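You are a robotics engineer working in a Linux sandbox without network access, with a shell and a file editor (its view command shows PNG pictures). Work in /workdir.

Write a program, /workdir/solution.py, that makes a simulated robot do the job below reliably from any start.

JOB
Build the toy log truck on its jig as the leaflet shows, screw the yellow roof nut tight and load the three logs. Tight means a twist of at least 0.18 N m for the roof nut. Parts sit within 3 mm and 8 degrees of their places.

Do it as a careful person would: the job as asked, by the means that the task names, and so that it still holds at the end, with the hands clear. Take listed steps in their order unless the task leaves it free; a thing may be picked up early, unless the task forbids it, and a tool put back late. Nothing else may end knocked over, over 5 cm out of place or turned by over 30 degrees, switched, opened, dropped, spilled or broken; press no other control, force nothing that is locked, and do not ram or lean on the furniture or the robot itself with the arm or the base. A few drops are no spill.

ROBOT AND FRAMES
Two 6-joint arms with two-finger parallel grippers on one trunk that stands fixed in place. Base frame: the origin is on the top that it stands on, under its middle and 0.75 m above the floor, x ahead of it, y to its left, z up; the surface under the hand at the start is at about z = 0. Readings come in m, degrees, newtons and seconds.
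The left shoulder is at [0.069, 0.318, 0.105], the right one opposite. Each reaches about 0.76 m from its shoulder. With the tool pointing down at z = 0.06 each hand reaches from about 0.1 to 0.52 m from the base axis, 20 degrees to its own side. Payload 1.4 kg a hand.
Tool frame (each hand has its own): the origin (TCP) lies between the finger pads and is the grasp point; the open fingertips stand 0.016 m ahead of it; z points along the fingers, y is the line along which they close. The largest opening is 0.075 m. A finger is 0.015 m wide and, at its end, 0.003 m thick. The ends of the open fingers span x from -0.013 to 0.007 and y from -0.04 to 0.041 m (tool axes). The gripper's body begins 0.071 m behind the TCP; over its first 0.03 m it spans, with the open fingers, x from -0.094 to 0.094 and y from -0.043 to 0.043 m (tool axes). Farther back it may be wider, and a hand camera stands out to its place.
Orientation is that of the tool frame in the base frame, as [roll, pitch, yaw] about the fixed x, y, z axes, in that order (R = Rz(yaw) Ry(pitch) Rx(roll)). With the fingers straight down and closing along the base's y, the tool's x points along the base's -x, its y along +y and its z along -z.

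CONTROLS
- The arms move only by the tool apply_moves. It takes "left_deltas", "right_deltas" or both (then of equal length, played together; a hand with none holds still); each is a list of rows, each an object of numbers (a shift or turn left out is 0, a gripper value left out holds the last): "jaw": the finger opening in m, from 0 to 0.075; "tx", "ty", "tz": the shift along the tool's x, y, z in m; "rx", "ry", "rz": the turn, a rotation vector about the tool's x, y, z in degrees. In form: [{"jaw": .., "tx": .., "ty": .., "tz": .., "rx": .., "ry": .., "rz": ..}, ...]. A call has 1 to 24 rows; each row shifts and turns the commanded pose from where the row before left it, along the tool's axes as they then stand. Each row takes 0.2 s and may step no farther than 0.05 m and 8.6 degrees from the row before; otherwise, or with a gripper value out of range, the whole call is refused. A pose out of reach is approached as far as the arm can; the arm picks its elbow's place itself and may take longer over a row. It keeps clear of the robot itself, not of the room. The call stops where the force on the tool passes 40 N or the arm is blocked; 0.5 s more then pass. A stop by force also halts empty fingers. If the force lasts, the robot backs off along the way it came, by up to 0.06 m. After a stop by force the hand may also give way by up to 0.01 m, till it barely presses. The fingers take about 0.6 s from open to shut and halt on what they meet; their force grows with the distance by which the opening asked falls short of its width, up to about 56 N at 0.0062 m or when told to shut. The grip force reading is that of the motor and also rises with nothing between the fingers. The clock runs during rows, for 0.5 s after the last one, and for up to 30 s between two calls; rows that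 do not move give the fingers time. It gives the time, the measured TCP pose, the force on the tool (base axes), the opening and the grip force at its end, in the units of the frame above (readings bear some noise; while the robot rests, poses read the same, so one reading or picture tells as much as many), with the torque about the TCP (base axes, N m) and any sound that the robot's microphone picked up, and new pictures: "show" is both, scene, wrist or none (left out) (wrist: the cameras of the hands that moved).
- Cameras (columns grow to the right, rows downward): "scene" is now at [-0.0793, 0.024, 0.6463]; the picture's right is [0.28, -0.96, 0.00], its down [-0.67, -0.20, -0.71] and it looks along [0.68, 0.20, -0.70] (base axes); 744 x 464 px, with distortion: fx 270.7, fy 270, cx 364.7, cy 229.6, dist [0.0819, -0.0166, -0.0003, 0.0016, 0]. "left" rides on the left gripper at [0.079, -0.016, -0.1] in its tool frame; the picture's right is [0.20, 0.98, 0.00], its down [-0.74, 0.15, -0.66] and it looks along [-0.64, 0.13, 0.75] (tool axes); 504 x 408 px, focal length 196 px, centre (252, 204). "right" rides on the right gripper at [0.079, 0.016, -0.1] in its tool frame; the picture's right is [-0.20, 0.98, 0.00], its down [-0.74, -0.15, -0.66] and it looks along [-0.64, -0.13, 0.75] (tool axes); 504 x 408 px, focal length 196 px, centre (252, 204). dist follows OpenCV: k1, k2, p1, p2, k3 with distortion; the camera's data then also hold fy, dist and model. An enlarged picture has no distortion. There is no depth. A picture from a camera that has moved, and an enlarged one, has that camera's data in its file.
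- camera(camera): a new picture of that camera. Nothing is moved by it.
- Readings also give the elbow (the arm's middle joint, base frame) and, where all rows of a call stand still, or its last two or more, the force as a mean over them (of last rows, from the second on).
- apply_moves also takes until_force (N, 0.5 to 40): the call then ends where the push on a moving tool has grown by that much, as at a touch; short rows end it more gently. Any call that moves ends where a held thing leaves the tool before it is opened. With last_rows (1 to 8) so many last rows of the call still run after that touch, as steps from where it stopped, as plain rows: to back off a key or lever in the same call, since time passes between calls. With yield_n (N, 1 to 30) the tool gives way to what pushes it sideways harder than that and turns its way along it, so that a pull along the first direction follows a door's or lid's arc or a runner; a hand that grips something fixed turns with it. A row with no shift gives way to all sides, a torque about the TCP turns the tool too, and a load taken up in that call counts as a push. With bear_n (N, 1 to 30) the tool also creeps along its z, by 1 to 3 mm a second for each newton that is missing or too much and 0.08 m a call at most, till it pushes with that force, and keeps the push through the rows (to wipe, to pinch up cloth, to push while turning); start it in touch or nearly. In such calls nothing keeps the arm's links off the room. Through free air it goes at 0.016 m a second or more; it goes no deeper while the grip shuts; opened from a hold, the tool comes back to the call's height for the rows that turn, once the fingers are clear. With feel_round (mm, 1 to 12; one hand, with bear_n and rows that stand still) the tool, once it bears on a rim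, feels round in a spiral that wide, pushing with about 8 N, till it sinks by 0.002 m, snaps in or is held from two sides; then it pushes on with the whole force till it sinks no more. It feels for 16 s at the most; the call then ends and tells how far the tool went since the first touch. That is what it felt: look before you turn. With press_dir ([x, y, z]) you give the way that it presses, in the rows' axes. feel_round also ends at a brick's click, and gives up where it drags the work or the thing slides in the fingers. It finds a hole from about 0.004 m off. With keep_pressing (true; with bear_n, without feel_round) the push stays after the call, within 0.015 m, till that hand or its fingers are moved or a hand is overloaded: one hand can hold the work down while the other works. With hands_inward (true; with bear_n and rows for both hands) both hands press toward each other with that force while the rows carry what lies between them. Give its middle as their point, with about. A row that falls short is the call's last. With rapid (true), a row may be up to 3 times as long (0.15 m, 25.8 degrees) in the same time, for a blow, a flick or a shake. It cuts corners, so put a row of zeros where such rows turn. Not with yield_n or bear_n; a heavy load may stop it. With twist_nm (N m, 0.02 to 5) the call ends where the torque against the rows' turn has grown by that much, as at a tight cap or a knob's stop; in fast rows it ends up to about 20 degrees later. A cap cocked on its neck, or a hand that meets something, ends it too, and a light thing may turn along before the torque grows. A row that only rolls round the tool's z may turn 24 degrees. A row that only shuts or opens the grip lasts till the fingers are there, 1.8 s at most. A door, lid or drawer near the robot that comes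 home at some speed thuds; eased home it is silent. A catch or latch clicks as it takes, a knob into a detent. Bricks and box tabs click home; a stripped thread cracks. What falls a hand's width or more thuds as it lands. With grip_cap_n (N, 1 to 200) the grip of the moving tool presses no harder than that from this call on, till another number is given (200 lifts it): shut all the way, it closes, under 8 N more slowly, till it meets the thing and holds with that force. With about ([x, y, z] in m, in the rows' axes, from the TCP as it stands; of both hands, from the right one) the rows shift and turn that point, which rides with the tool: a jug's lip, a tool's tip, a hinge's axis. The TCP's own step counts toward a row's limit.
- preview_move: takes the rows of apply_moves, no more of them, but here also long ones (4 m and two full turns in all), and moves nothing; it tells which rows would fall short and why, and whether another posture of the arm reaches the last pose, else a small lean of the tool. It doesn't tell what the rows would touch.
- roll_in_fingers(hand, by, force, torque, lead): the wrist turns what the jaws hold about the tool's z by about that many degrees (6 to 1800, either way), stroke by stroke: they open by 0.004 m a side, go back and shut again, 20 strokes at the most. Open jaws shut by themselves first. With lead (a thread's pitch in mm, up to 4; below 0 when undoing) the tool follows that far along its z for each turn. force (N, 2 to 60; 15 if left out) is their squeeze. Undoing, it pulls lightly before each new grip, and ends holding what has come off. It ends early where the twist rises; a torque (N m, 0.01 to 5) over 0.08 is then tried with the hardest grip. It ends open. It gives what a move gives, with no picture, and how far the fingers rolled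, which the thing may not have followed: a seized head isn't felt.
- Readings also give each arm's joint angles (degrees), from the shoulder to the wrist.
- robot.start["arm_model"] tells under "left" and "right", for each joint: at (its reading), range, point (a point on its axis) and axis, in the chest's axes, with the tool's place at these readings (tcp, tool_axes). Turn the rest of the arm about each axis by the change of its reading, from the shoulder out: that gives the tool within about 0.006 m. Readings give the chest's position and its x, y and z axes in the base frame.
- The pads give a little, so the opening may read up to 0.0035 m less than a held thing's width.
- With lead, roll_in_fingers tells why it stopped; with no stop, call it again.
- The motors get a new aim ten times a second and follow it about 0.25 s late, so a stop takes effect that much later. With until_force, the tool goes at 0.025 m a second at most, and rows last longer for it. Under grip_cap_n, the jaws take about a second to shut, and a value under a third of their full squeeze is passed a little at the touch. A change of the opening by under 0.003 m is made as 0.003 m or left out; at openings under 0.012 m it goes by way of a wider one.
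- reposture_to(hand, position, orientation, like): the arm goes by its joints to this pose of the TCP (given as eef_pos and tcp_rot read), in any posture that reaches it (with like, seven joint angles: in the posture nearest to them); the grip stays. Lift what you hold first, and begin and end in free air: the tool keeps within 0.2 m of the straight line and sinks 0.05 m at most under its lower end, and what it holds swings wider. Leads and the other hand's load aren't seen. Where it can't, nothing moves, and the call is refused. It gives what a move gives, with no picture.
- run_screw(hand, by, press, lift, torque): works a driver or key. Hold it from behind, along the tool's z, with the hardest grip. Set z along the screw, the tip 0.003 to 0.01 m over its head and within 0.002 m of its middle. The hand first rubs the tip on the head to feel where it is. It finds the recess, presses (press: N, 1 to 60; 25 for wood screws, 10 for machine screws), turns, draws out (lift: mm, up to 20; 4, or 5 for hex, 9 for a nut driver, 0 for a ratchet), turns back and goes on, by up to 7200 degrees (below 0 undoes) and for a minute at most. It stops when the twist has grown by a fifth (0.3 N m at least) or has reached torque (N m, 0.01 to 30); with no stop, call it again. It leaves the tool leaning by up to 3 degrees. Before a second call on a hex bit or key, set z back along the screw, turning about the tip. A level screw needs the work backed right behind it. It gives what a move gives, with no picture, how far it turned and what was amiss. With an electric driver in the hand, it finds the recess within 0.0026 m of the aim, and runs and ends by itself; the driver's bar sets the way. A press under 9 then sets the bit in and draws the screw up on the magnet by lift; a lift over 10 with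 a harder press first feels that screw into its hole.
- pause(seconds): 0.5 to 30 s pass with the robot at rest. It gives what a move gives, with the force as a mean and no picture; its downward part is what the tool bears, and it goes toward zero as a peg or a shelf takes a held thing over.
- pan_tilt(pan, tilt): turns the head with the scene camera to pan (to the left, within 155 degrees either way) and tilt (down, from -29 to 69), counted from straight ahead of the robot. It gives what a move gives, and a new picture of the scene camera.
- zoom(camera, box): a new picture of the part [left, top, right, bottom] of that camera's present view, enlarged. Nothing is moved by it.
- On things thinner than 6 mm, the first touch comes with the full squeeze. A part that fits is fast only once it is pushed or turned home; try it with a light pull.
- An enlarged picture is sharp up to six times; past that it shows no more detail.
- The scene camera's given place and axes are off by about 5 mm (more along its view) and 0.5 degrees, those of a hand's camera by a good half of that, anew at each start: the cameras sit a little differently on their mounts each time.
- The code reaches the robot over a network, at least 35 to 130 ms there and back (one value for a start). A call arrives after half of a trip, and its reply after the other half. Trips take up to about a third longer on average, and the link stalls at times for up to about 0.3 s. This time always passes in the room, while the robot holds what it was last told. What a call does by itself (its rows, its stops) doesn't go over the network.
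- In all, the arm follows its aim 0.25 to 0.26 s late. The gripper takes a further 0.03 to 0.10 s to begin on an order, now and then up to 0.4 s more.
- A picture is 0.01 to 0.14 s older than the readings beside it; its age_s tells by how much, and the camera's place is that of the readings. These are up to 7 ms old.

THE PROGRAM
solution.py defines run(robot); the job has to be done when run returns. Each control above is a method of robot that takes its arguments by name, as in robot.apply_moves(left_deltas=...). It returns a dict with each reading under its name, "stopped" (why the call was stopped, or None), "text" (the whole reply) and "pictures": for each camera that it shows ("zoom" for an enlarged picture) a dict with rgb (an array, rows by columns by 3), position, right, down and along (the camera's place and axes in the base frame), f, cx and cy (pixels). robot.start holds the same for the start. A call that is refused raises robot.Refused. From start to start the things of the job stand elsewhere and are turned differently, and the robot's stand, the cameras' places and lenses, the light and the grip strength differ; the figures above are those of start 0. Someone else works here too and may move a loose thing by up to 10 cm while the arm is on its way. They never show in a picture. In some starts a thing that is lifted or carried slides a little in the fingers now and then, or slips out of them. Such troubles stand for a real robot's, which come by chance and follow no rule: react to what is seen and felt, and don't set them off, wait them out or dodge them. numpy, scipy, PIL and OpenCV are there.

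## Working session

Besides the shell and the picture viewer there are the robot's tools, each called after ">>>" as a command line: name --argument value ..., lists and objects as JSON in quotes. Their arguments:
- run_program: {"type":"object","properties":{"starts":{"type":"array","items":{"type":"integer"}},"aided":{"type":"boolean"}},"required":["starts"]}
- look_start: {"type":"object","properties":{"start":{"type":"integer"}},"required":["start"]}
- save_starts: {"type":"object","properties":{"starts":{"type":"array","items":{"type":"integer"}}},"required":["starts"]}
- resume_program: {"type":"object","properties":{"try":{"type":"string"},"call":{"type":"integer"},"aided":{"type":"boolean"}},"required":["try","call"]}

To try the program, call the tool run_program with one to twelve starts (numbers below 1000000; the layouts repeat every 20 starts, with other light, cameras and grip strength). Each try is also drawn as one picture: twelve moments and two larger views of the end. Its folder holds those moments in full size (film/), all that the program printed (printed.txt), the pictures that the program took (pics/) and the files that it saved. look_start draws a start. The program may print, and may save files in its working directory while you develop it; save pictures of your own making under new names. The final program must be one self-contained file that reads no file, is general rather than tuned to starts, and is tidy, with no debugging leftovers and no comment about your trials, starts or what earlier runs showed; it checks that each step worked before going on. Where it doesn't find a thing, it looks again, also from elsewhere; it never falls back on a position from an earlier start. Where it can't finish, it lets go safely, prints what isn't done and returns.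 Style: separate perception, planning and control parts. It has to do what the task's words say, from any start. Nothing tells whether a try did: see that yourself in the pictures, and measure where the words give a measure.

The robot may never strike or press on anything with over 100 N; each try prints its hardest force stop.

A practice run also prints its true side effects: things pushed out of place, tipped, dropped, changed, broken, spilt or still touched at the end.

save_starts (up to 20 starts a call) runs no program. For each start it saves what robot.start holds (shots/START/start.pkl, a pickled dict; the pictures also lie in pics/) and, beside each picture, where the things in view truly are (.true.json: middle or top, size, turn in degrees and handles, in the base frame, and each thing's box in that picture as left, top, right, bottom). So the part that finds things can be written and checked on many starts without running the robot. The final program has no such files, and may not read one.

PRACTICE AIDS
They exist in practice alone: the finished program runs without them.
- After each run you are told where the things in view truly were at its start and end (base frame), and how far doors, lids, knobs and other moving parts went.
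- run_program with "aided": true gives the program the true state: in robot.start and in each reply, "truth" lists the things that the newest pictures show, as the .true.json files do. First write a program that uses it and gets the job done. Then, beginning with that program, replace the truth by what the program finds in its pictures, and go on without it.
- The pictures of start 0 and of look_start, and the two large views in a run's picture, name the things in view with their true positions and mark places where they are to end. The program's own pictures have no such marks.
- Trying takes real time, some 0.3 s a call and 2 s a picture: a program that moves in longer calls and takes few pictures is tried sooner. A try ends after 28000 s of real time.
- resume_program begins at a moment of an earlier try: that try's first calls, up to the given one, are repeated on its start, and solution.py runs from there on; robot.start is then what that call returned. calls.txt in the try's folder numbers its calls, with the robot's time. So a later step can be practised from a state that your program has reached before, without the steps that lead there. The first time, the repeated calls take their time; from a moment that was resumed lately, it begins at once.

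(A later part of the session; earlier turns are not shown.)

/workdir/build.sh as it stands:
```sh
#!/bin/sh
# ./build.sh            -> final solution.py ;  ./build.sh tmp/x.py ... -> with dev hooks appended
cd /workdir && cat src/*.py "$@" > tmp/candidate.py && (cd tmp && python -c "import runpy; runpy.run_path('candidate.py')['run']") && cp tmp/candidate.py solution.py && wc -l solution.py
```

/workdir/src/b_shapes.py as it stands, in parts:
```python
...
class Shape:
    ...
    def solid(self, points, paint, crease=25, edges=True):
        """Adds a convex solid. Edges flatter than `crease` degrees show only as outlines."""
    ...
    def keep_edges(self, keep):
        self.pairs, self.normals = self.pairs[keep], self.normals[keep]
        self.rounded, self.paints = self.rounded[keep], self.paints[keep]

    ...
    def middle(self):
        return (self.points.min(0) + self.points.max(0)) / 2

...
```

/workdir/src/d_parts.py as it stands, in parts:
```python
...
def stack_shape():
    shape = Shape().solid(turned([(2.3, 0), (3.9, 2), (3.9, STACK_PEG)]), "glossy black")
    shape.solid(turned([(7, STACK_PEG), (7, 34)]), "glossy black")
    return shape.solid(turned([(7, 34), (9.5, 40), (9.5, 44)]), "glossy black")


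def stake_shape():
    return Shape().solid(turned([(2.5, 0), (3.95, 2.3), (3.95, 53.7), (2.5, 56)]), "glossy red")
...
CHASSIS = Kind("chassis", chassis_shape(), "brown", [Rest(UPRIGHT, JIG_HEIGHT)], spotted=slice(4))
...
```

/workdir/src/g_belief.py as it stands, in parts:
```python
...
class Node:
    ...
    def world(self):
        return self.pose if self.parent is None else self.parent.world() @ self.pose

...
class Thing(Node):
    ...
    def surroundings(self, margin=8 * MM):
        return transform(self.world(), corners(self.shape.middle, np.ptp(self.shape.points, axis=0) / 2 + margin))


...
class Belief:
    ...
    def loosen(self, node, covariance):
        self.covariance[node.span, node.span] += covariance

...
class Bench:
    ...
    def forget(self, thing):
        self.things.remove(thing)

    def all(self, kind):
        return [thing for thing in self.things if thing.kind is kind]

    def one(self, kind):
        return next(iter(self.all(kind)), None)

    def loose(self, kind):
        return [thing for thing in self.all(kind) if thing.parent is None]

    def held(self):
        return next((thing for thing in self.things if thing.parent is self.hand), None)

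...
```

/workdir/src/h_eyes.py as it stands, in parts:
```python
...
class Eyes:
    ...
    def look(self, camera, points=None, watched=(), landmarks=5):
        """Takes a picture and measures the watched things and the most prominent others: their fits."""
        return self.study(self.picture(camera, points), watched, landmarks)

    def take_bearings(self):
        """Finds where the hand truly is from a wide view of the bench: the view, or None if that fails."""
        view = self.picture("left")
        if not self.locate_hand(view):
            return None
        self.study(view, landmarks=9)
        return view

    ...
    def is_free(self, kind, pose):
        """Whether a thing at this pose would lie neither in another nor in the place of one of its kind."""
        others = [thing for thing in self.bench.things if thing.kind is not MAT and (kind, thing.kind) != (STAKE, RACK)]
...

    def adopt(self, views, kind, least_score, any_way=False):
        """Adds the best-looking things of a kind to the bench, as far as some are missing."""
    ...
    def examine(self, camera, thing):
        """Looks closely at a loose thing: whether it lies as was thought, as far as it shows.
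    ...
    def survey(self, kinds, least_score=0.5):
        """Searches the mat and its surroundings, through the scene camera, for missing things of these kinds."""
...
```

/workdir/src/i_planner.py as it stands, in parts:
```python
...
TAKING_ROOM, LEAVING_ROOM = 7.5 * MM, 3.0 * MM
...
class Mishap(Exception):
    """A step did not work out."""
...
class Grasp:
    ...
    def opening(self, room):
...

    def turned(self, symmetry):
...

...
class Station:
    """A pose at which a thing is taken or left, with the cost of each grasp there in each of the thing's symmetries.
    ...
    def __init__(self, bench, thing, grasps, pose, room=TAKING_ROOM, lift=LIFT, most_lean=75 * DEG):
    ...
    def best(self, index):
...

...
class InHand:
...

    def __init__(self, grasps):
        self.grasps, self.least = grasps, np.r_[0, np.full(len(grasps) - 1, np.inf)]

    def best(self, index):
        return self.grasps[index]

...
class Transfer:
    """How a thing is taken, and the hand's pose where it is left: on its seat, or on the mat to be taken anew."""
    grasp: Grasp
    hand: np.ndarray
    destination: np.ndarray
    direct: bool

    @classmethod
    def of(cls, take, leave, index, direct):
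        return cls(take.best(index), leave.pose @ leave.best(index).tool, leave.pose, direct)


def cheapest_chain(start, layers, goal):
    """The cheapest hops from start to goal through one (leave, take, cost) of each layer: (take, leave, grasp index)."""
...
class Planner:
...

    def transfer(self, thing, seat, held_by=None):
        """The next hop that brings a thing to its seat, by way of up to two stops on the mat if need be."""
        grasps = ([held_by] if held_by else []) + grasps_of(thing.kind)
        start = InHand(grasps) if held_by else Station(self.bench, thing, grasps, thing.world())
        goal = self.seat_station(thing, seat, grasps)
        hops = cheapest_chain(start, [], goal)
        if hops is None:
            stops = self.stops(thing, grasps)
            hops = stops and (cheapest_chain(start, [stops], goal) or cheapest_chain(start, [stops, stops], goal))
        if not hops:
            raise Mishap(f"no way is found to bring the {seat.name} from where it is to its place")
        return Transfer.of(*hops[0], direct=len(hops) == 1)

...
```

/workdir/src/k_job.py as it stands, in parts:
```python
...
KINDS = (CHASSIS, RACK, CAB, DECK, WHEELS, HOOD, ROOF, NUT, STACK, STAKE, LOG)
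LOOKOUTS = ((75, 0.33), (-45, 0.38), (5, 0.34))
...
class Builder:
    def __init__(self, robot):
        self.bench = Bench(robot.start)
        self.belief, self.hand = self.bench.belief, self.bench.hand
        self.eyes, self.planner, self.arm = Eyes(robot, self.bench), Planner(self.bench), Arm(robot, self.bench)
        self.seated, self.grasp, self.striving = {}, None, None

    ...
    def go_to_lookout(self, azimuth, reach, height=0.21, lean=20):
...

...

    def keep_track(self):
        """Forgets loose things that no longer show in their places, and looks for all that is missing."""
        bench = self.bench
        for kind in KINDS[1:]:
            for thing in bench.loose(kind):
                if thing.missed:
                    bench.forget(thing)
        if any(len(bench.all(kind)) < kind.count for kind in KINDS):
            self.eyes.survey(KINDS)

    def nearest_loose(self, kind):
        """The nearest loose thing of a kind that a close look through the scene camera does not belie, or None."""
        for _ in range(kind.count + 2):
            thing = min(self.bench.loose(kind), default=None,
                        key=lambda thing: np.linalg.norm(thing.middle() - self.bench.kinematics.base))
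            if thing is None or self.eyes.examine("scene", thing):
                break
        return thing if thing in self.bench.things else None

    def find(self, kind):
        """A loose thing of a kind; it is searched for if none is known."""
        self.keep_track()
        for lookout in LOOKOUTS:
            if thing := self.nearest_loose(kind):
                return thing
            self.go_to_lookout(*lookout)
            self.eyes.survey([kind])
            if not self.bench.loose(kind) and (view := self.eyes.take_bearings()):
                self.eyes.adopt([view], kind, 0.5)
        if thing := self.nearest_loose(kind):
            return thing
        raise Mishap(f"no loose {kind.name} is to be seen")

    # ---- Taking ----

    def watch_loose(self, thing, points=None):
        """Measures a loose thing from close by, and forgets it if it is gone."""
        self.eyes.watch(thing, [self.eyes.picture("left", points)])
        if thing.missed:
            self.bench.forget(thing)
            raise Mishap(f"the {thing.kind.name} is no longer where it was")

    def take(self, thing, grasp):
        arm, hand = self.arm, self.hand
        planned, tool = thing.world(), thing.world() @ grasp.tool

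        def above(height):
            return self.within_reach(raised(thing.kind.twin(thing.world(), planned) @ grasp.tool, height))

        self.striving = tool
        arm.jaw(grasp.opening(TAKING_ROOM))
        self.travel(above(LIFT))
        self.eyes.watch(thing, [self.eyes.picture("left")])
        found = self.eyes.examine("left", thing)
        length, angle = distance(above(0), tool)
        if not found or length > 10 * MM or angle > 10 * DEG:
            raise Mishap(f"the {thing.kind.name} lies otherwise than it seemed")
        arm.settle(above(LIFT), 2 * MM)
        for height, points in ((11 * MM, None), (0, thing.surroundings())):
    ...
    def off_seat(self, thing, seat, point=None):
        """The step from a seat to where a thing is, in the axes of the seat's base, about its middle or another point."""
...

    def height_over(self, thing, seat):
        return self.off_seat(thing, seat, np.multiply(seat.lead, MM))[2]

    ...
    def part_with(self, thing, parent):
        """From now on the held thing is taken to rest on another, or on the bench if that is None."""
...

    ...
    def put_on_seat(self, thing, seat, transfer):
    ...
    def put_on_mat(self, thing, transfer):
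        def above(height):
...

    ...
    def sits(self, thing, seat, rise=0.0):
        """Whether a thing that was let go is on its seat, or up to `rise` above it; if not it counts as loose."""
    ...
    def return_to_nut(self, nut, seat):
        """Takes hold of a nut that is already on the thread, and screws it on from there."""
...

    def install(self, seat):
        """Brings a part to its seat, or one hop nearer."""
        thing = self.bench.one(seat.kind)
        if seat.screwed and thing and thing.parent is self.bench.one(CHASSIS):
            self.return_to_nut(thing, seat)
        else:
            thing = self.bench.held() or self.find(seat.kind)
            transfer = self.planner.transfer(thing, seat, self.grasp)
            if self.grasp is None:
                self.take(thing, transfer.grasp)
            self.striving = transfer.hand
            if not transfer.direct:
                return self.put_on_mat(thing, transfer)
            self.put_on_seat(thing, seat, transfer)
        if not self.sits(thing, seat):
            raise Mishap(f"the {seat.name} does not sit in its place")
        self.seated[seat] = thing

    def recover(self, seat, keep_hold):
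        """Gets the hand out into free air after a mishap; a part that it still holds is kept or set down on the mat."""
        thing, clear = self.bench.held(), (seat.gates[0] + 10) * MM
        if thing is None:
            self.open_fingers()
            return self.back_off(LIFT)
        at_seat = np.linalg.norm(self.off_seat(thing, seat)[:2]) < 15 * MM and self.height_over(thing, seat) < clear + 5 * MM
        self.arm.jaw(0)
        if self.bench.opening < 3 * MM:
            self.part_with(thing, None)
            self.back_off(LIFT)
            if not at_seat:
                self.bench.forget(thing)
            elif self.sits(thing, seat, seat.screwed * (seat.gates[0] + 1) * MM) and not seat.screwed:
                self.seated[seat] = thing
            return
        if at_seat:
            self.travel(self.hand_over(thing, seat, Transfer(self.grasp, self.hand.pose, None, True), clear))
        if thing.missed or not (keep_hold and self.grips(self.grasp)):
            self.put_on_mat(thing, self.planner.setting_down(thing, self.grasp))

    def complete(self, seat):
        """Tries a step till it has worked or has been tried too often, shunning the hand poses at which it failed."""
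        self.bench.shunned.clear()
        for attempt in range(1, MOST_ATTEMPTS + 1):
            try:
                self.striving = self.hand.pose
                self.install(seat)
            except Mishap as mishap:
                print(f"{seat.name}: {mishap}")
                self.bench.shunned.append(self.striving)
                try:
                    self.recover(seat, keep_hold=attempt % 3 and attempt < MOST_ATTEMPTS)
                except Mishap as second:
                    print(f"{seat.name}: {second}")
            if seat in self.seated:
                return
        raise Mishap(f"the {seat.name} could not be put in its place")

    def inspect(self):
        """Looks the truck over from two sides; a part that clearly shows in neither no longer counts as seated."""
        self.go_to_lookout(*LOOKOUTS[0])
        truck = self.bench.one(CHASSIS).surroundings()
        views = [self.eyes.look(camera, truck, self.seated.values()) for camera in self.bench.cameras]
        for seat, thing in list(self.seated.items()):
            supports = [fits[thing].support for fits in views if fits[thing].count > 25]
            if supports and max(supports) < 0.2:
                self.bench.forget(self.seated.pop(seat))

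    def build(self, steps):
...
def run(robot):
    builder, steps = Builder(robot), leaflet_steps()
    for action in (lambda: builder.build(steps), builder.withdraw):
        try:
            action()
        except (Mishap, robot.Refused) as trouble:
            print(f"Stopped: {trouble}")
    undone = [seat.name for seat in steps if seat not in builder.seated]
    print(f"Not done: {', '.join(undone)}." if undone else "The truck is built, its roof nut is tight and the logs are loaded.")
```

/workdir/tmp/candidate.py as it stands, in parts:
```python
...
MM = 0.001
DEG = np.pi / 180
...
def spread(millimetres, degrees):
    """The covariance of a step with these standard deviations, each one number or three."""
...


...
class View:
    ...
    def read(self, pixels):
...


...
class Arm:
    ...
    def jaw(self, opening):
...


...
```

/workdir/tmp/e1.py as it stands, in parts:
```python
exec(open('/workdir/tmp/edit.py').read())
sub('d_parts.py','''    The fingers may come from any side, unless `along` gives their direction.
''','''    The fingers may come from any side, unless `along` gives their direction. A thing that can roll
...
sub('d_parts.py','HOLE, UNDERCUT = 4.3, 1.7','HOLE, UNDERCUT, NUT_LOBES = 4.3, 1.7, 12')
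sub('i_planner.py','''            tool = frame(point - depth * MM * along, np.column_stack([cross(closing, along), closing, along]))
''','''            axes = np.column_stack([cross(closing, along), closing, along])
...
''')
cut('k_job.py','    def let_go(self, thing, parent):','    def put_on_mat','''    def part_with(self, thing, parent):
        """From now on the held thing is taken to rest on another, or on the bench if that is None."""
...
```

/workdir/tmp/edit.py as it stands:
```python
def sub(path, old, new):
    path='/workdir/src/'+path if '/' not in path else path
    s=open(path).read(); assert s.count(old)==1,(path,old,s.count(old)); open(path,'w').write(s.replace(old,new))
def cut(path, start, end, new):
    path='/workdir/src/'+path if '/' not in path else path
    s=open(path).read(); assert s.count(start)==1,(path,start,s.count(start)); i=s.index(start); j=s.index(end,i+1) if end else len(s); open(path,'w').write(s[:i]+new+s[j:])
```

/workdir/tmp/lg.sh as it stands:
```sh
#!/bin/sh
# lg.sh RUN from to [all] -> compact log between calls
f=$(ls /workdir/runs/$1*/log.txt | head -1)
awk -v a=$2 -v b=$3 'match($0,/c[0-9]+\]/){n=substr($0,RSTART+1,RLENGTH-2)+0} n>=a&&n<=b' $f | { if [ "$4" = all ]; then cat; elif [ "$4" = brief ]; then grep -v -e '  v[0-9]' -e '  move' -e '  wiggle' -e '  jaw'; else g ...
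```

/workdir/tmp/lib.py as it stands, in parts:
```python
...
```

```bash
cd /workdir; cat > /tmp/e.py <<'E'
exec(open('/workdir/tmp/edit.py').read())
sub('d_parts.py','''    return shape.solid(turned([(7, 34), (9.5, 40), (9.5, 44)]), "glossy black")
''','''    shape.solid(turned([(7, 34), (9.5, 40), (9.5, 44)]), "glossy black")
    shape.keep_edges(~np.isclose(shape.points[shape.pairs, 2], 34 * MM).all(1))
    return shape
''')
# planner
sub('i_planner.py','''    def __init__(self, grasps):
        self.grasps, self.least = grasps, np.r_[0, np.full(len(grasps) - 1, np.inf)]
''','''    def __init__(self, grasps):
        self.grasps, self.least, self.room = grasps, np.r_[0, np.full(len(grasps) - 1, np.inf)], 0.0
''')
sub('i_planner.py','''    direct: bool

    @classmethod
    def of(cls, take, leave, index, direct):
        return cls(take.best(index), leave.pose @ leave.best(index).tool, leave.pose, direct)
''','''    direct: bool
    room: float = 0.0

    @classmethod
    def of(cls, take, leave, index, direct):
        return cls(take.best(index), leave.pose @ leave.best(index).tool, leave.pose, direct, take.room)
''')
sub('i_planner.py','''    def transfer(self, thing, seat, held_by=None):''','''    def taking_station(self, thing, grasps):
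        """Where a loose thing is hemmed in, the fingers come with less room."""
        for room in (TAKING_ROOM, LEAVING_ROOM):
            station = Station(self.bench, thing, grasps, thing.world(), room)
            if cheapest_chain(station, [], station):
                return station
        raise Mishap(f"the {thing.kind.name} cannot be gripped where it is")

    def transfer(self, thing, seat, held_by=None):''')
sub('i_planner.py','else Station(self.bench, thing, grasps, thing.world())','else self.taking_station(thing, grasps)')
# job
cut('k_job.py','    def keep_track','    # ---- Taking','''    def keep_track(self):
        """Looks for all that is missing or has ceased to show in its place; what is nowhere else may just be hidden."""
        bench = self.bench
        doubtful = [thing for kind in KINDS[1:] for thing in bench.loose(kind) if thing.missed]
        for thing in doubtful:
            bench.forget(thing)
        if any(bench.lacks(kind) for kind in KINDS):
            self.eyes.survey(KINDS)
        for thing in doubtful:
            if bench.lacks(thing.kind) and self.eyes.is_free(thing.kind, thing.world()):
                bench.things.append(thing)

    def pick_out(self, seat):
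        """The loose part at a seat, else the nearest, that a close look through the scene camera does not belie."""
        def rank(thing):
            return not self.is_near(thing, seat, 30 * MM), np.linalg.norm(thing.middle() - self.bench.kinematics.base)

        for _ in range(seat.kind.count + 2):
            thing = min(self.bench.loose(seat.kind), default=None, key=rank)
            if thing is None or self.eyes.examine("scene", thing):
                break
        return thing if thing in self.bench.things else None

    def find(self, seat):
        """A loose part for a seat; it is searched for if none is known."""
        self.keep_track()
        for lookout in LOOKOUTS:
            if thing := self.pick_out(seat):
                return thing
            self.go_to_lookout(*lookout)
            self.eyes.survey([seat.kind])
            if not self.bench.loose(seat.kind) and (view := self.eyes.take_bearings()):
                self.eyes.adopt([view], seat.kind, 0.5, any_way=True)
        if thing := self.pick_out(seat):
            return thing
        raise Mishap(f"no loose {seat.kind.name} is to be seen")

    def look_down_on(self, point):
        x, y, _ = point - self.bench.kinematics.base
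        self.go_to_lookout(np.arctan2(y, x) / DEG, np.clip(np.hypot(x, y) - 0.03, 0.22, 0.42))
        self.eyes.take_bearings()

''')
sub('k_job.py','''    def take(self, thing, grasp):
        arm, hand = self.arm, self.hand
''','''    def take(self, thing, transfer):
        arm, hand, grasp = self.arm, self.hand, transfer.grasp
''')
sub('k_job.py','arm.jaw(grasp.opening(TAKING_ROOM))','arm.jaw(grasp.opening(transfer.room))')
sub('k_job.py','''    def height_over(self''','''    def is_near(self, thing, seat, radius):
        return np.linalg.norm(self.off_seat(thing, seat)[:3]) < radius

    def height_over(self''')
cut('k_job.py','    def install(self','    def recover','''    def plan(self, thing, seat):
        """The next hop of a part. If there is none the part may have been seen wrongly, and is looked at from above."""
        try:
            return self.planner.transfer(thing, seat, self.grasp)
        except Mishap:
            if self.grasp is None:
                self.look_down_on(thing.middle())
                self.eyes.examine("left", thing)
            raise

    def install(self, seat):
        """Brings a part to its seat, or one hop nearer."""
        thing = self.bench.one(seat.kind)
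        if seat.screwed and thing and thing.parent is self.bench.one(CHASSIS):
            self.return_to_nut(thing, seat)
        else:
            thing = self.bench.held() or self.find(seat)
            if thing.parent is None and self.claim(thing, seat):
                return
            transfer = self.plan(thing, seat)
            if self.grasp is None:
                self.take(thing, transfer)
            self.striving = transfer.hand
            if not transfer.direct:
                return self.put_on_mat(thing, transfer)
            self.put_on_seat(thing, seat, transfer)
        if not self.sits(thing, seat):
            raise Mishap(f"the {seat.name} does not sit in its place")
        self.seated[seat] = thing

    def claim(self, thing, seat):
        """Whether a part that was not put down as planned is on its seat anyway; a nut may be anywhere on its thread."""
        rise = seat.screwed * (seat.gates[0] + 1) * MM
        if not (self.is_near(thing, seat, rise + 6 * MM) and self.sits(thing, seat, rise)):
            return False
        if not seat.screwed:
            self.seated[seat] = thing
        return True

''')
E
python3 /tmp/e.py; grep -n "count\b" src/h_eyes.py src/k_job.py | grep "kind.count"
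```

```text
src/h_eyes.py:195:            if score > least_score and len(bench.all(kind)) < kind.count and self.is_free(kind, fit.pose):
src/h_eyes.py:233:            if len(self.bench.all(kind)) < kind.count:
src/k_job.py:70:        for _ in range(seat.kind.count + 2):
```

```bash
cd /workdir; W=400 sh tmp/lg.sh 031_start18 1033 1038 all | head; python3 tmp/show.py 031_start18 2 0.9 558 559
```

```text
c1033] v555 left f196 log 0.76/88 d1.2,0.3; log 0.83/35 d0.1,0.0; log 0.27/38 d0.5,0.1; roof 0.84/41 d0.6,0.1; roof 0.70/156 d0.2,0.1
c1034] v556 left f454 log 0.84/204 d0.4,0.1; log 0.83/75 d0,0.0; log 0.29/87 d0.2,0.1; stake 0.25/62 d0.2,0.1; deck 0.77/80 d0.1,0.0
c1035] v557 scene f1646 log 0.87/116 d0.2,0.1; log 0.53/83 d0.2,0.1; wheel 0.59/36 d0.3,0.0; deck 0.78/218 d0.1,0.0
c1035] CHECK True log 3 [-0.3,0.3,0,0,0,0.1]
c1036] move 45 (142,620,211) face 75 lean 20 miss [3.8,-1.6,-1.4,-0.4,-0.1,-0.3] F [-0.7,-2.0,-1.5] 
c1037] v558 left f687 
c1038] v559 scene f1508 log 0.83/117 d0.3,0.0; log 0.49/78 d0.1,0.0; wheel 0.72/180 d0.1,0.0; deck 0.86/211 d0,0.0; roof 0.79/34 d0,0.0; exhau 0.76/78 d0,0.0; roof 0.68/237 d0,0.0; hood 0.51/245 d0,0.0; stake 0.71/44 d0.2,0.1; stake 0.54/35 d0.2,0.0; wheel 0.17/204 d0,0.0; wheel 0.72/178 d0,0.0; cab 0.73/189 d0,0.0; stake 0.32/31 d0,0.0; stake 0.30/39 d0,0.0
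c1038] forget wheel set [346. 433. 36.] True
c1038] stand [-1.4,1.3,-0.6,0,-0.6,0] errors [-0.2,-0.2,-0.2,-0.4,0.9,-3.1,0,1.8,0.9,1.6,2.9,0.1]
c1038] mat [350.5 336.9 5.5] yaw 0.3 z-axis [ 0. -0. 1.]
```

View /workdir/tmp/m.png

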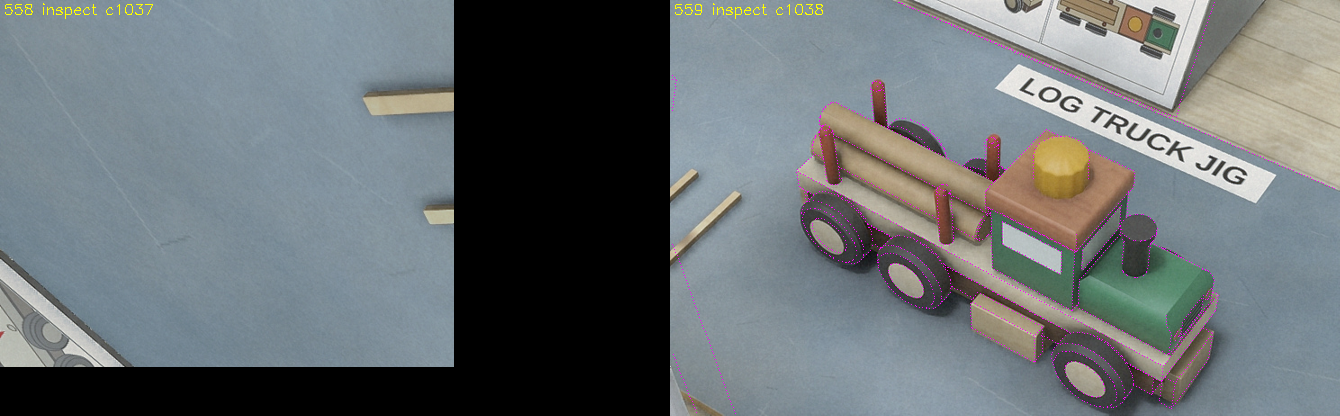

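```bash
cd /workdir; cat > /tmp/e.py <<'E'
exec(open('/workdir/tmp/edit.py').read())
sub('h_eyes.py','len(bench.all(kind)) < kind.count and self.is_free','bench.lacks(kind) and self.is_free')
sub('h_eyes.py','if len(self.bench.all(kind)) < kind.count:','if self.bench.lacks(kind):')
sub('g_belief.py','''    def loose(self, kind):''','''    def lacks(self, kind):
        return len(self.all(kind)) < kind.count

    def loose(self, kind):''')
sub('k_job.py','if thing.parent is None and self.claim(thing, seat):','if thing.parent is None and self.is_near(thing, seat, 12 * MM) and self.claim(thing, seat):')
sub('k_job.py','''        rise = seat.screwed * (seat.gates[0] + 1) * MM
        if not (self.is_near(thing, seat, rise + 6 * MM) and self.sits(thing, seat, rise)):
            return False
        if not seat.screwed:
            self.seated[seat] = thing
        return True
''','''        sits = self.sits(thing, seat, seat.screwed * (seat.gates[0] + 1) * MM)
        if sits and not seat.screwed:
            self.seated[seat] = thing
        return sits
''')
sub('k_job.py','''            if not at_seat:
                self.bench.forget(thing)
            elif self.sits(thing, seat, seat.screwed * (seat.gates[0] + 1) * MM) and not seat.screwed:
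                self.seated[seat] = thing
            return
''','''            return self.claim(thing, seat) if at_seat else self.bench.forget(thing)
''')
sub('k_job.py','''        raise Mishap(f"the {seat.name} could not be put in its place")
''','''        self.make_do(seat)

    def make_do(self, seat):
        """A log that lies a little askew and cannot be taken up again does not hold up the rest."""
        near = [thing for thing in self.bench.loose(seat.kind) if self.is_near(thing, seat, 12 * MM)]
        if not (seat.drop and near):
            raise Mishap(f"the {seat.name} could not be put in its place")
        self.part_with(near[0], self.bench.one(CHASSIS))
        self.seated[seat] = near[0]
        self.askew.append(seat)
''')
sub('k_job.py','self.seated, self.grasp, self.striving = {}, None, None','self.seated, self.askew, self.grasp, self.striving = {}, [], None, None')
cut('k_job.py','    def inspect(self','        for seat, thing in list','''    def inspect(self):
        """Looks the truck over from above and from the side; a part that shows in neither no longer counts as seated."""
        chassis, parts = self.bench.one(CHASSIS), self.seated.values()
        self.look_down_on(chassis.middle())
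        for thing in parts:
            self.belief.loosen(thing, spread(1.5, 1.5))
        views = [self.eyes.look("left", chassis.surroundings(), parts)]
        self.go_to_lookout(*LOOKOUTS[0])
        views.append(self.eyes.look("scene", chassis.surroundings(), parts))
''')
sub('k_job.py','if seat not in builder.seated]','if seat not in builder.seated or seat in builder.askew]')
E
python3 /tmp/e.py; sed -n '/def recover/,$p' src/k_job.py; cat tmp/resume.py; ls tmp/*.py; cat tmp/sum.sh
```

```text
    def recover(self, seat, keep_hold):
        """Gets the hand out into free air after a mishap; a part that it still holds is kept or set down on the mat."""
        thing, clear = self.bench.held(), (seat.gates[0] + 10) * MM
        if thing is None:
            self.open_fingers()
            return self.back_off(LIFT)
        at_seat = np.linalg.norm(self.off_seat(thing, seat)[:2]) < 15 * MM and self.height_over(thing, seat) < clear + 5 * MM
        self.arm.jaw(0)
        if self.bench.opening < 3 * MM:
            self.part_with(thing, None)
            self.back_off(LIFT)
            return self.claim(thing, seat) if at_seat else self.bench.forget(thing)
        if at_seat:
            self.travel(self.hand_over(thing, seat, Transfer(self.grasp, self.hand.pose, None, True), clear))
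        if thing.missed or not (keep_hold and self.grips(self.grasp)):
            self.put_on_mat(thing, self.planner.setting_down(thing, self.grasp))

    def complete(self, seat):
        """Tries a step till it has worked or has been tried too often, shunning the hand poses at which it failed."""
        self.bench.shunned.clear()
        for attempt in range(1, MOST_ATTEMPTS + 1):
            try:
                self.striving = self.hand.pose
                self.install(seat)
            except Mishap as mishap:
                print(f"{seat.name}: {mishap}")
                self.bench.shunned.append(self.striving)
                try:
                    self.recover(seat, keep_hold=attempt % 3 and attempt < MOST_ATTEMPTS)
                except Mishap as second:
                    print(f"{seat.name}: {second}")
            if seat in self.seated:
                return
        self.make_do(seat)

    def make_do(self, seat):
        """A log that lies a little askew and cannot be taken up again does not hold up the rest."""
        near = [thing for thing in self.bench.loose(seat.kind) if self.is_near(thing, seat, 12 * MM)]
        if not (seat.drop and near):
            raise Mishap(f"the {seat.name} could not be put in its place")
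        self.part_with(near[0], self.bench.one(CHASSIS))
        self.seated[seat] = near[0]
        self.askew.append(seat)

    def inspect(self):
        """Looks the truck over from above and from the side; a part that shows in neither no longer counts as seated."""
        chassis, parts = self.bench.one(CHASSIS), self.seated.values()
        self.look_down_on(chassis.middle())
        for thing in parts:
            self.belief.loosen(thing, spread(1.5, 1.5))
        views = [self.eyes.look("left", chassis.surroundings(), parts)]
        self.go_to_lookout(*LOOKOUTS[0])
        views.append(self.eyes.look("scene", chassis.surroundings(), parts))
        for seat, thing in list(self.seated.items()):
            supports = [fits[thing].support for fits in views if fits[thing].count > 25]
            if supports and max(supports) < 0.2:
                self.bench.forget(self.seated.pop(seat))

    def build(self, steps):
        self.get_to_know_the_bench()
        for _ in range(2):
            for seat in steps:
                if seat not in self.seated:
                    self.complete(seat)
            self.inspect()
            if len(self.seated) == len(steps):
                return

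    def withdraw(self):
        """Sets down whatever is still held, and lifts the hand clear."""
        thing = self.bench.held()
        if thing is not None:
            self.put_on_mat(thing, self.planner.setting_down(thing, self.grasp))
        self.back_off(LIFT)


def run(robot):
    builder, steps = Builder(robot), leaflet_steps()
    for action in (lambda: builder.build(steps), builder.withdraw):
        try:
            action()
        except (Mishap, robot.Refused) as trouble:
            print(f"Stopped: {trouble}")
    undone = [seat.name for seat in steps if seat not in builder.seated or seat in builder.askew]
    print(f"Not done: {', '.join(undone)}." if undone else "The truck is built, its roof nut is tight and the logs are loaded.")
# resume.py RUN CALL [extra.py...] -> builds solution.py that goes on from that state
import sys,glob,base64,pickle,zlib,subprocess,numpy as np
f=glob.glob(f'/workdir/runs/{sys.argv[1]}*/state_{sys.argv[2]}.bin')[0]
st=pickle.load(open('/workdir/shots/0/start.pkl','rb'))
for p in st['pictures'].values(): p['rgb']=np.zeros(p['rgb'].shape,'u1')
open('/workdir/tmp/resumed.py','w').write(f"""
START0 = {base64.b64encode(zlib.compress(pickle.dumps(st)))!r}
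BLOB = {base64.b64encode(open(f,'rb').read())!r}
def main(robot):
    STATE['n'] = {sys.argv[2]}; steps = leaflet_steps(); b = thaw(base64.b64decode(BLOB), robot, steps); b.get_to_know_the_bench = lambda: None; b.build(steps)
run = guarded(main)
""")
subprocess.run(['/workdir/build.sh','tmp/hook.py','tmp/resumed.py',*sys.argv[3:]])
tmp/base.py
tmp/candidate.py
tmp/d11.py
tmp/dev.py
tmp/e1.py
tmp/e2.py
tmp/e3.py
tmp/edit.py
tmp/f_any.py
tmp/f_hood.py
tmp/hook.py
tmp/lib.py
tmp/models0.py
tmp/mont.py
tmp/multi.py
tmp/ortho.py
tmp/plan_test.py
tmp/resume.py
tmp/resumed.py
tmp/show.py
tmp/snapb.py
tmp/state.py
tmp/t1.py
tmp/t10.py
tmp/t11.py
tmp/t12.py
tmp/t13.py
tmp/t14.py
tmp/t15.py
tmp/t16.py
tmp/t2.py
tmp/t20.py
tmp/t21.py
tmp/t22.py
tmp/t3.py
tmp/t4.py
tmp/t5.py
tmp/t6.py
tmp/t6b.py
tmp/t7.py
tmp/t8.py
tmp/t9.py
tmp/t_err.py
tmp/t_fit.py
tmp/t_fit2.py
tmp/t_fit3.py
tmp/t_g.py
tmp/t_jump.py
tmp/t_jump2.py
tmp/t_loc.py
tmp/t_q.py
tmp/t_roof.py
tmp/t_stack.py
tmp/t_stake.py
tmp/t_sup.py
tmp/t_tone.py
tmp/t_x.py
tmp/v.py
tmp/x_elbow.py
tmp/x_err.py
tmp/x_far.py
tmp/x_moves.py
tmp/x_nut.py
tmp/x_odd.py
tmp/x_prev.py
tmp/x_strip.py
#!/bin/sh
# sum.sh RUN -> mishaps and last line per start
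for d in /workdir/runs/$1_*; do echo "== $(basename $d): $(tail -1 $d/log.txt | cut -c1-16)"; cut -c1-110 $d/printed.txt | awk '{k=$0; sub(/^c[0-9]+ /,"",k); if(k==p) n++; else {if(NR>1) print l (n>1?" x" n:""); l=$0; n=1}; p=k} END{print l}' | head -${2:-14}; done
```

```bash
cd /workdir; ./build.sh tmp/hook.py; python3 -c "
import ast;ast.parse(open('solution.py').read())"; python3 tmp/plan_test.py 11 2 & python3 tmp/plan_test.py 5 18; wait; cp -r src backup/src_032
```

```text
2584 solution.py
11 roof nut STOP[467. 301.] face  57 lean -10 z 30 m 10 1s | stroke [-92. 108.] lean 10
5 stroke [-92. 108.] lean 10
18 stroke [-92. 108.] lean 10
2 stroke [-92. 108.] lean 10
```

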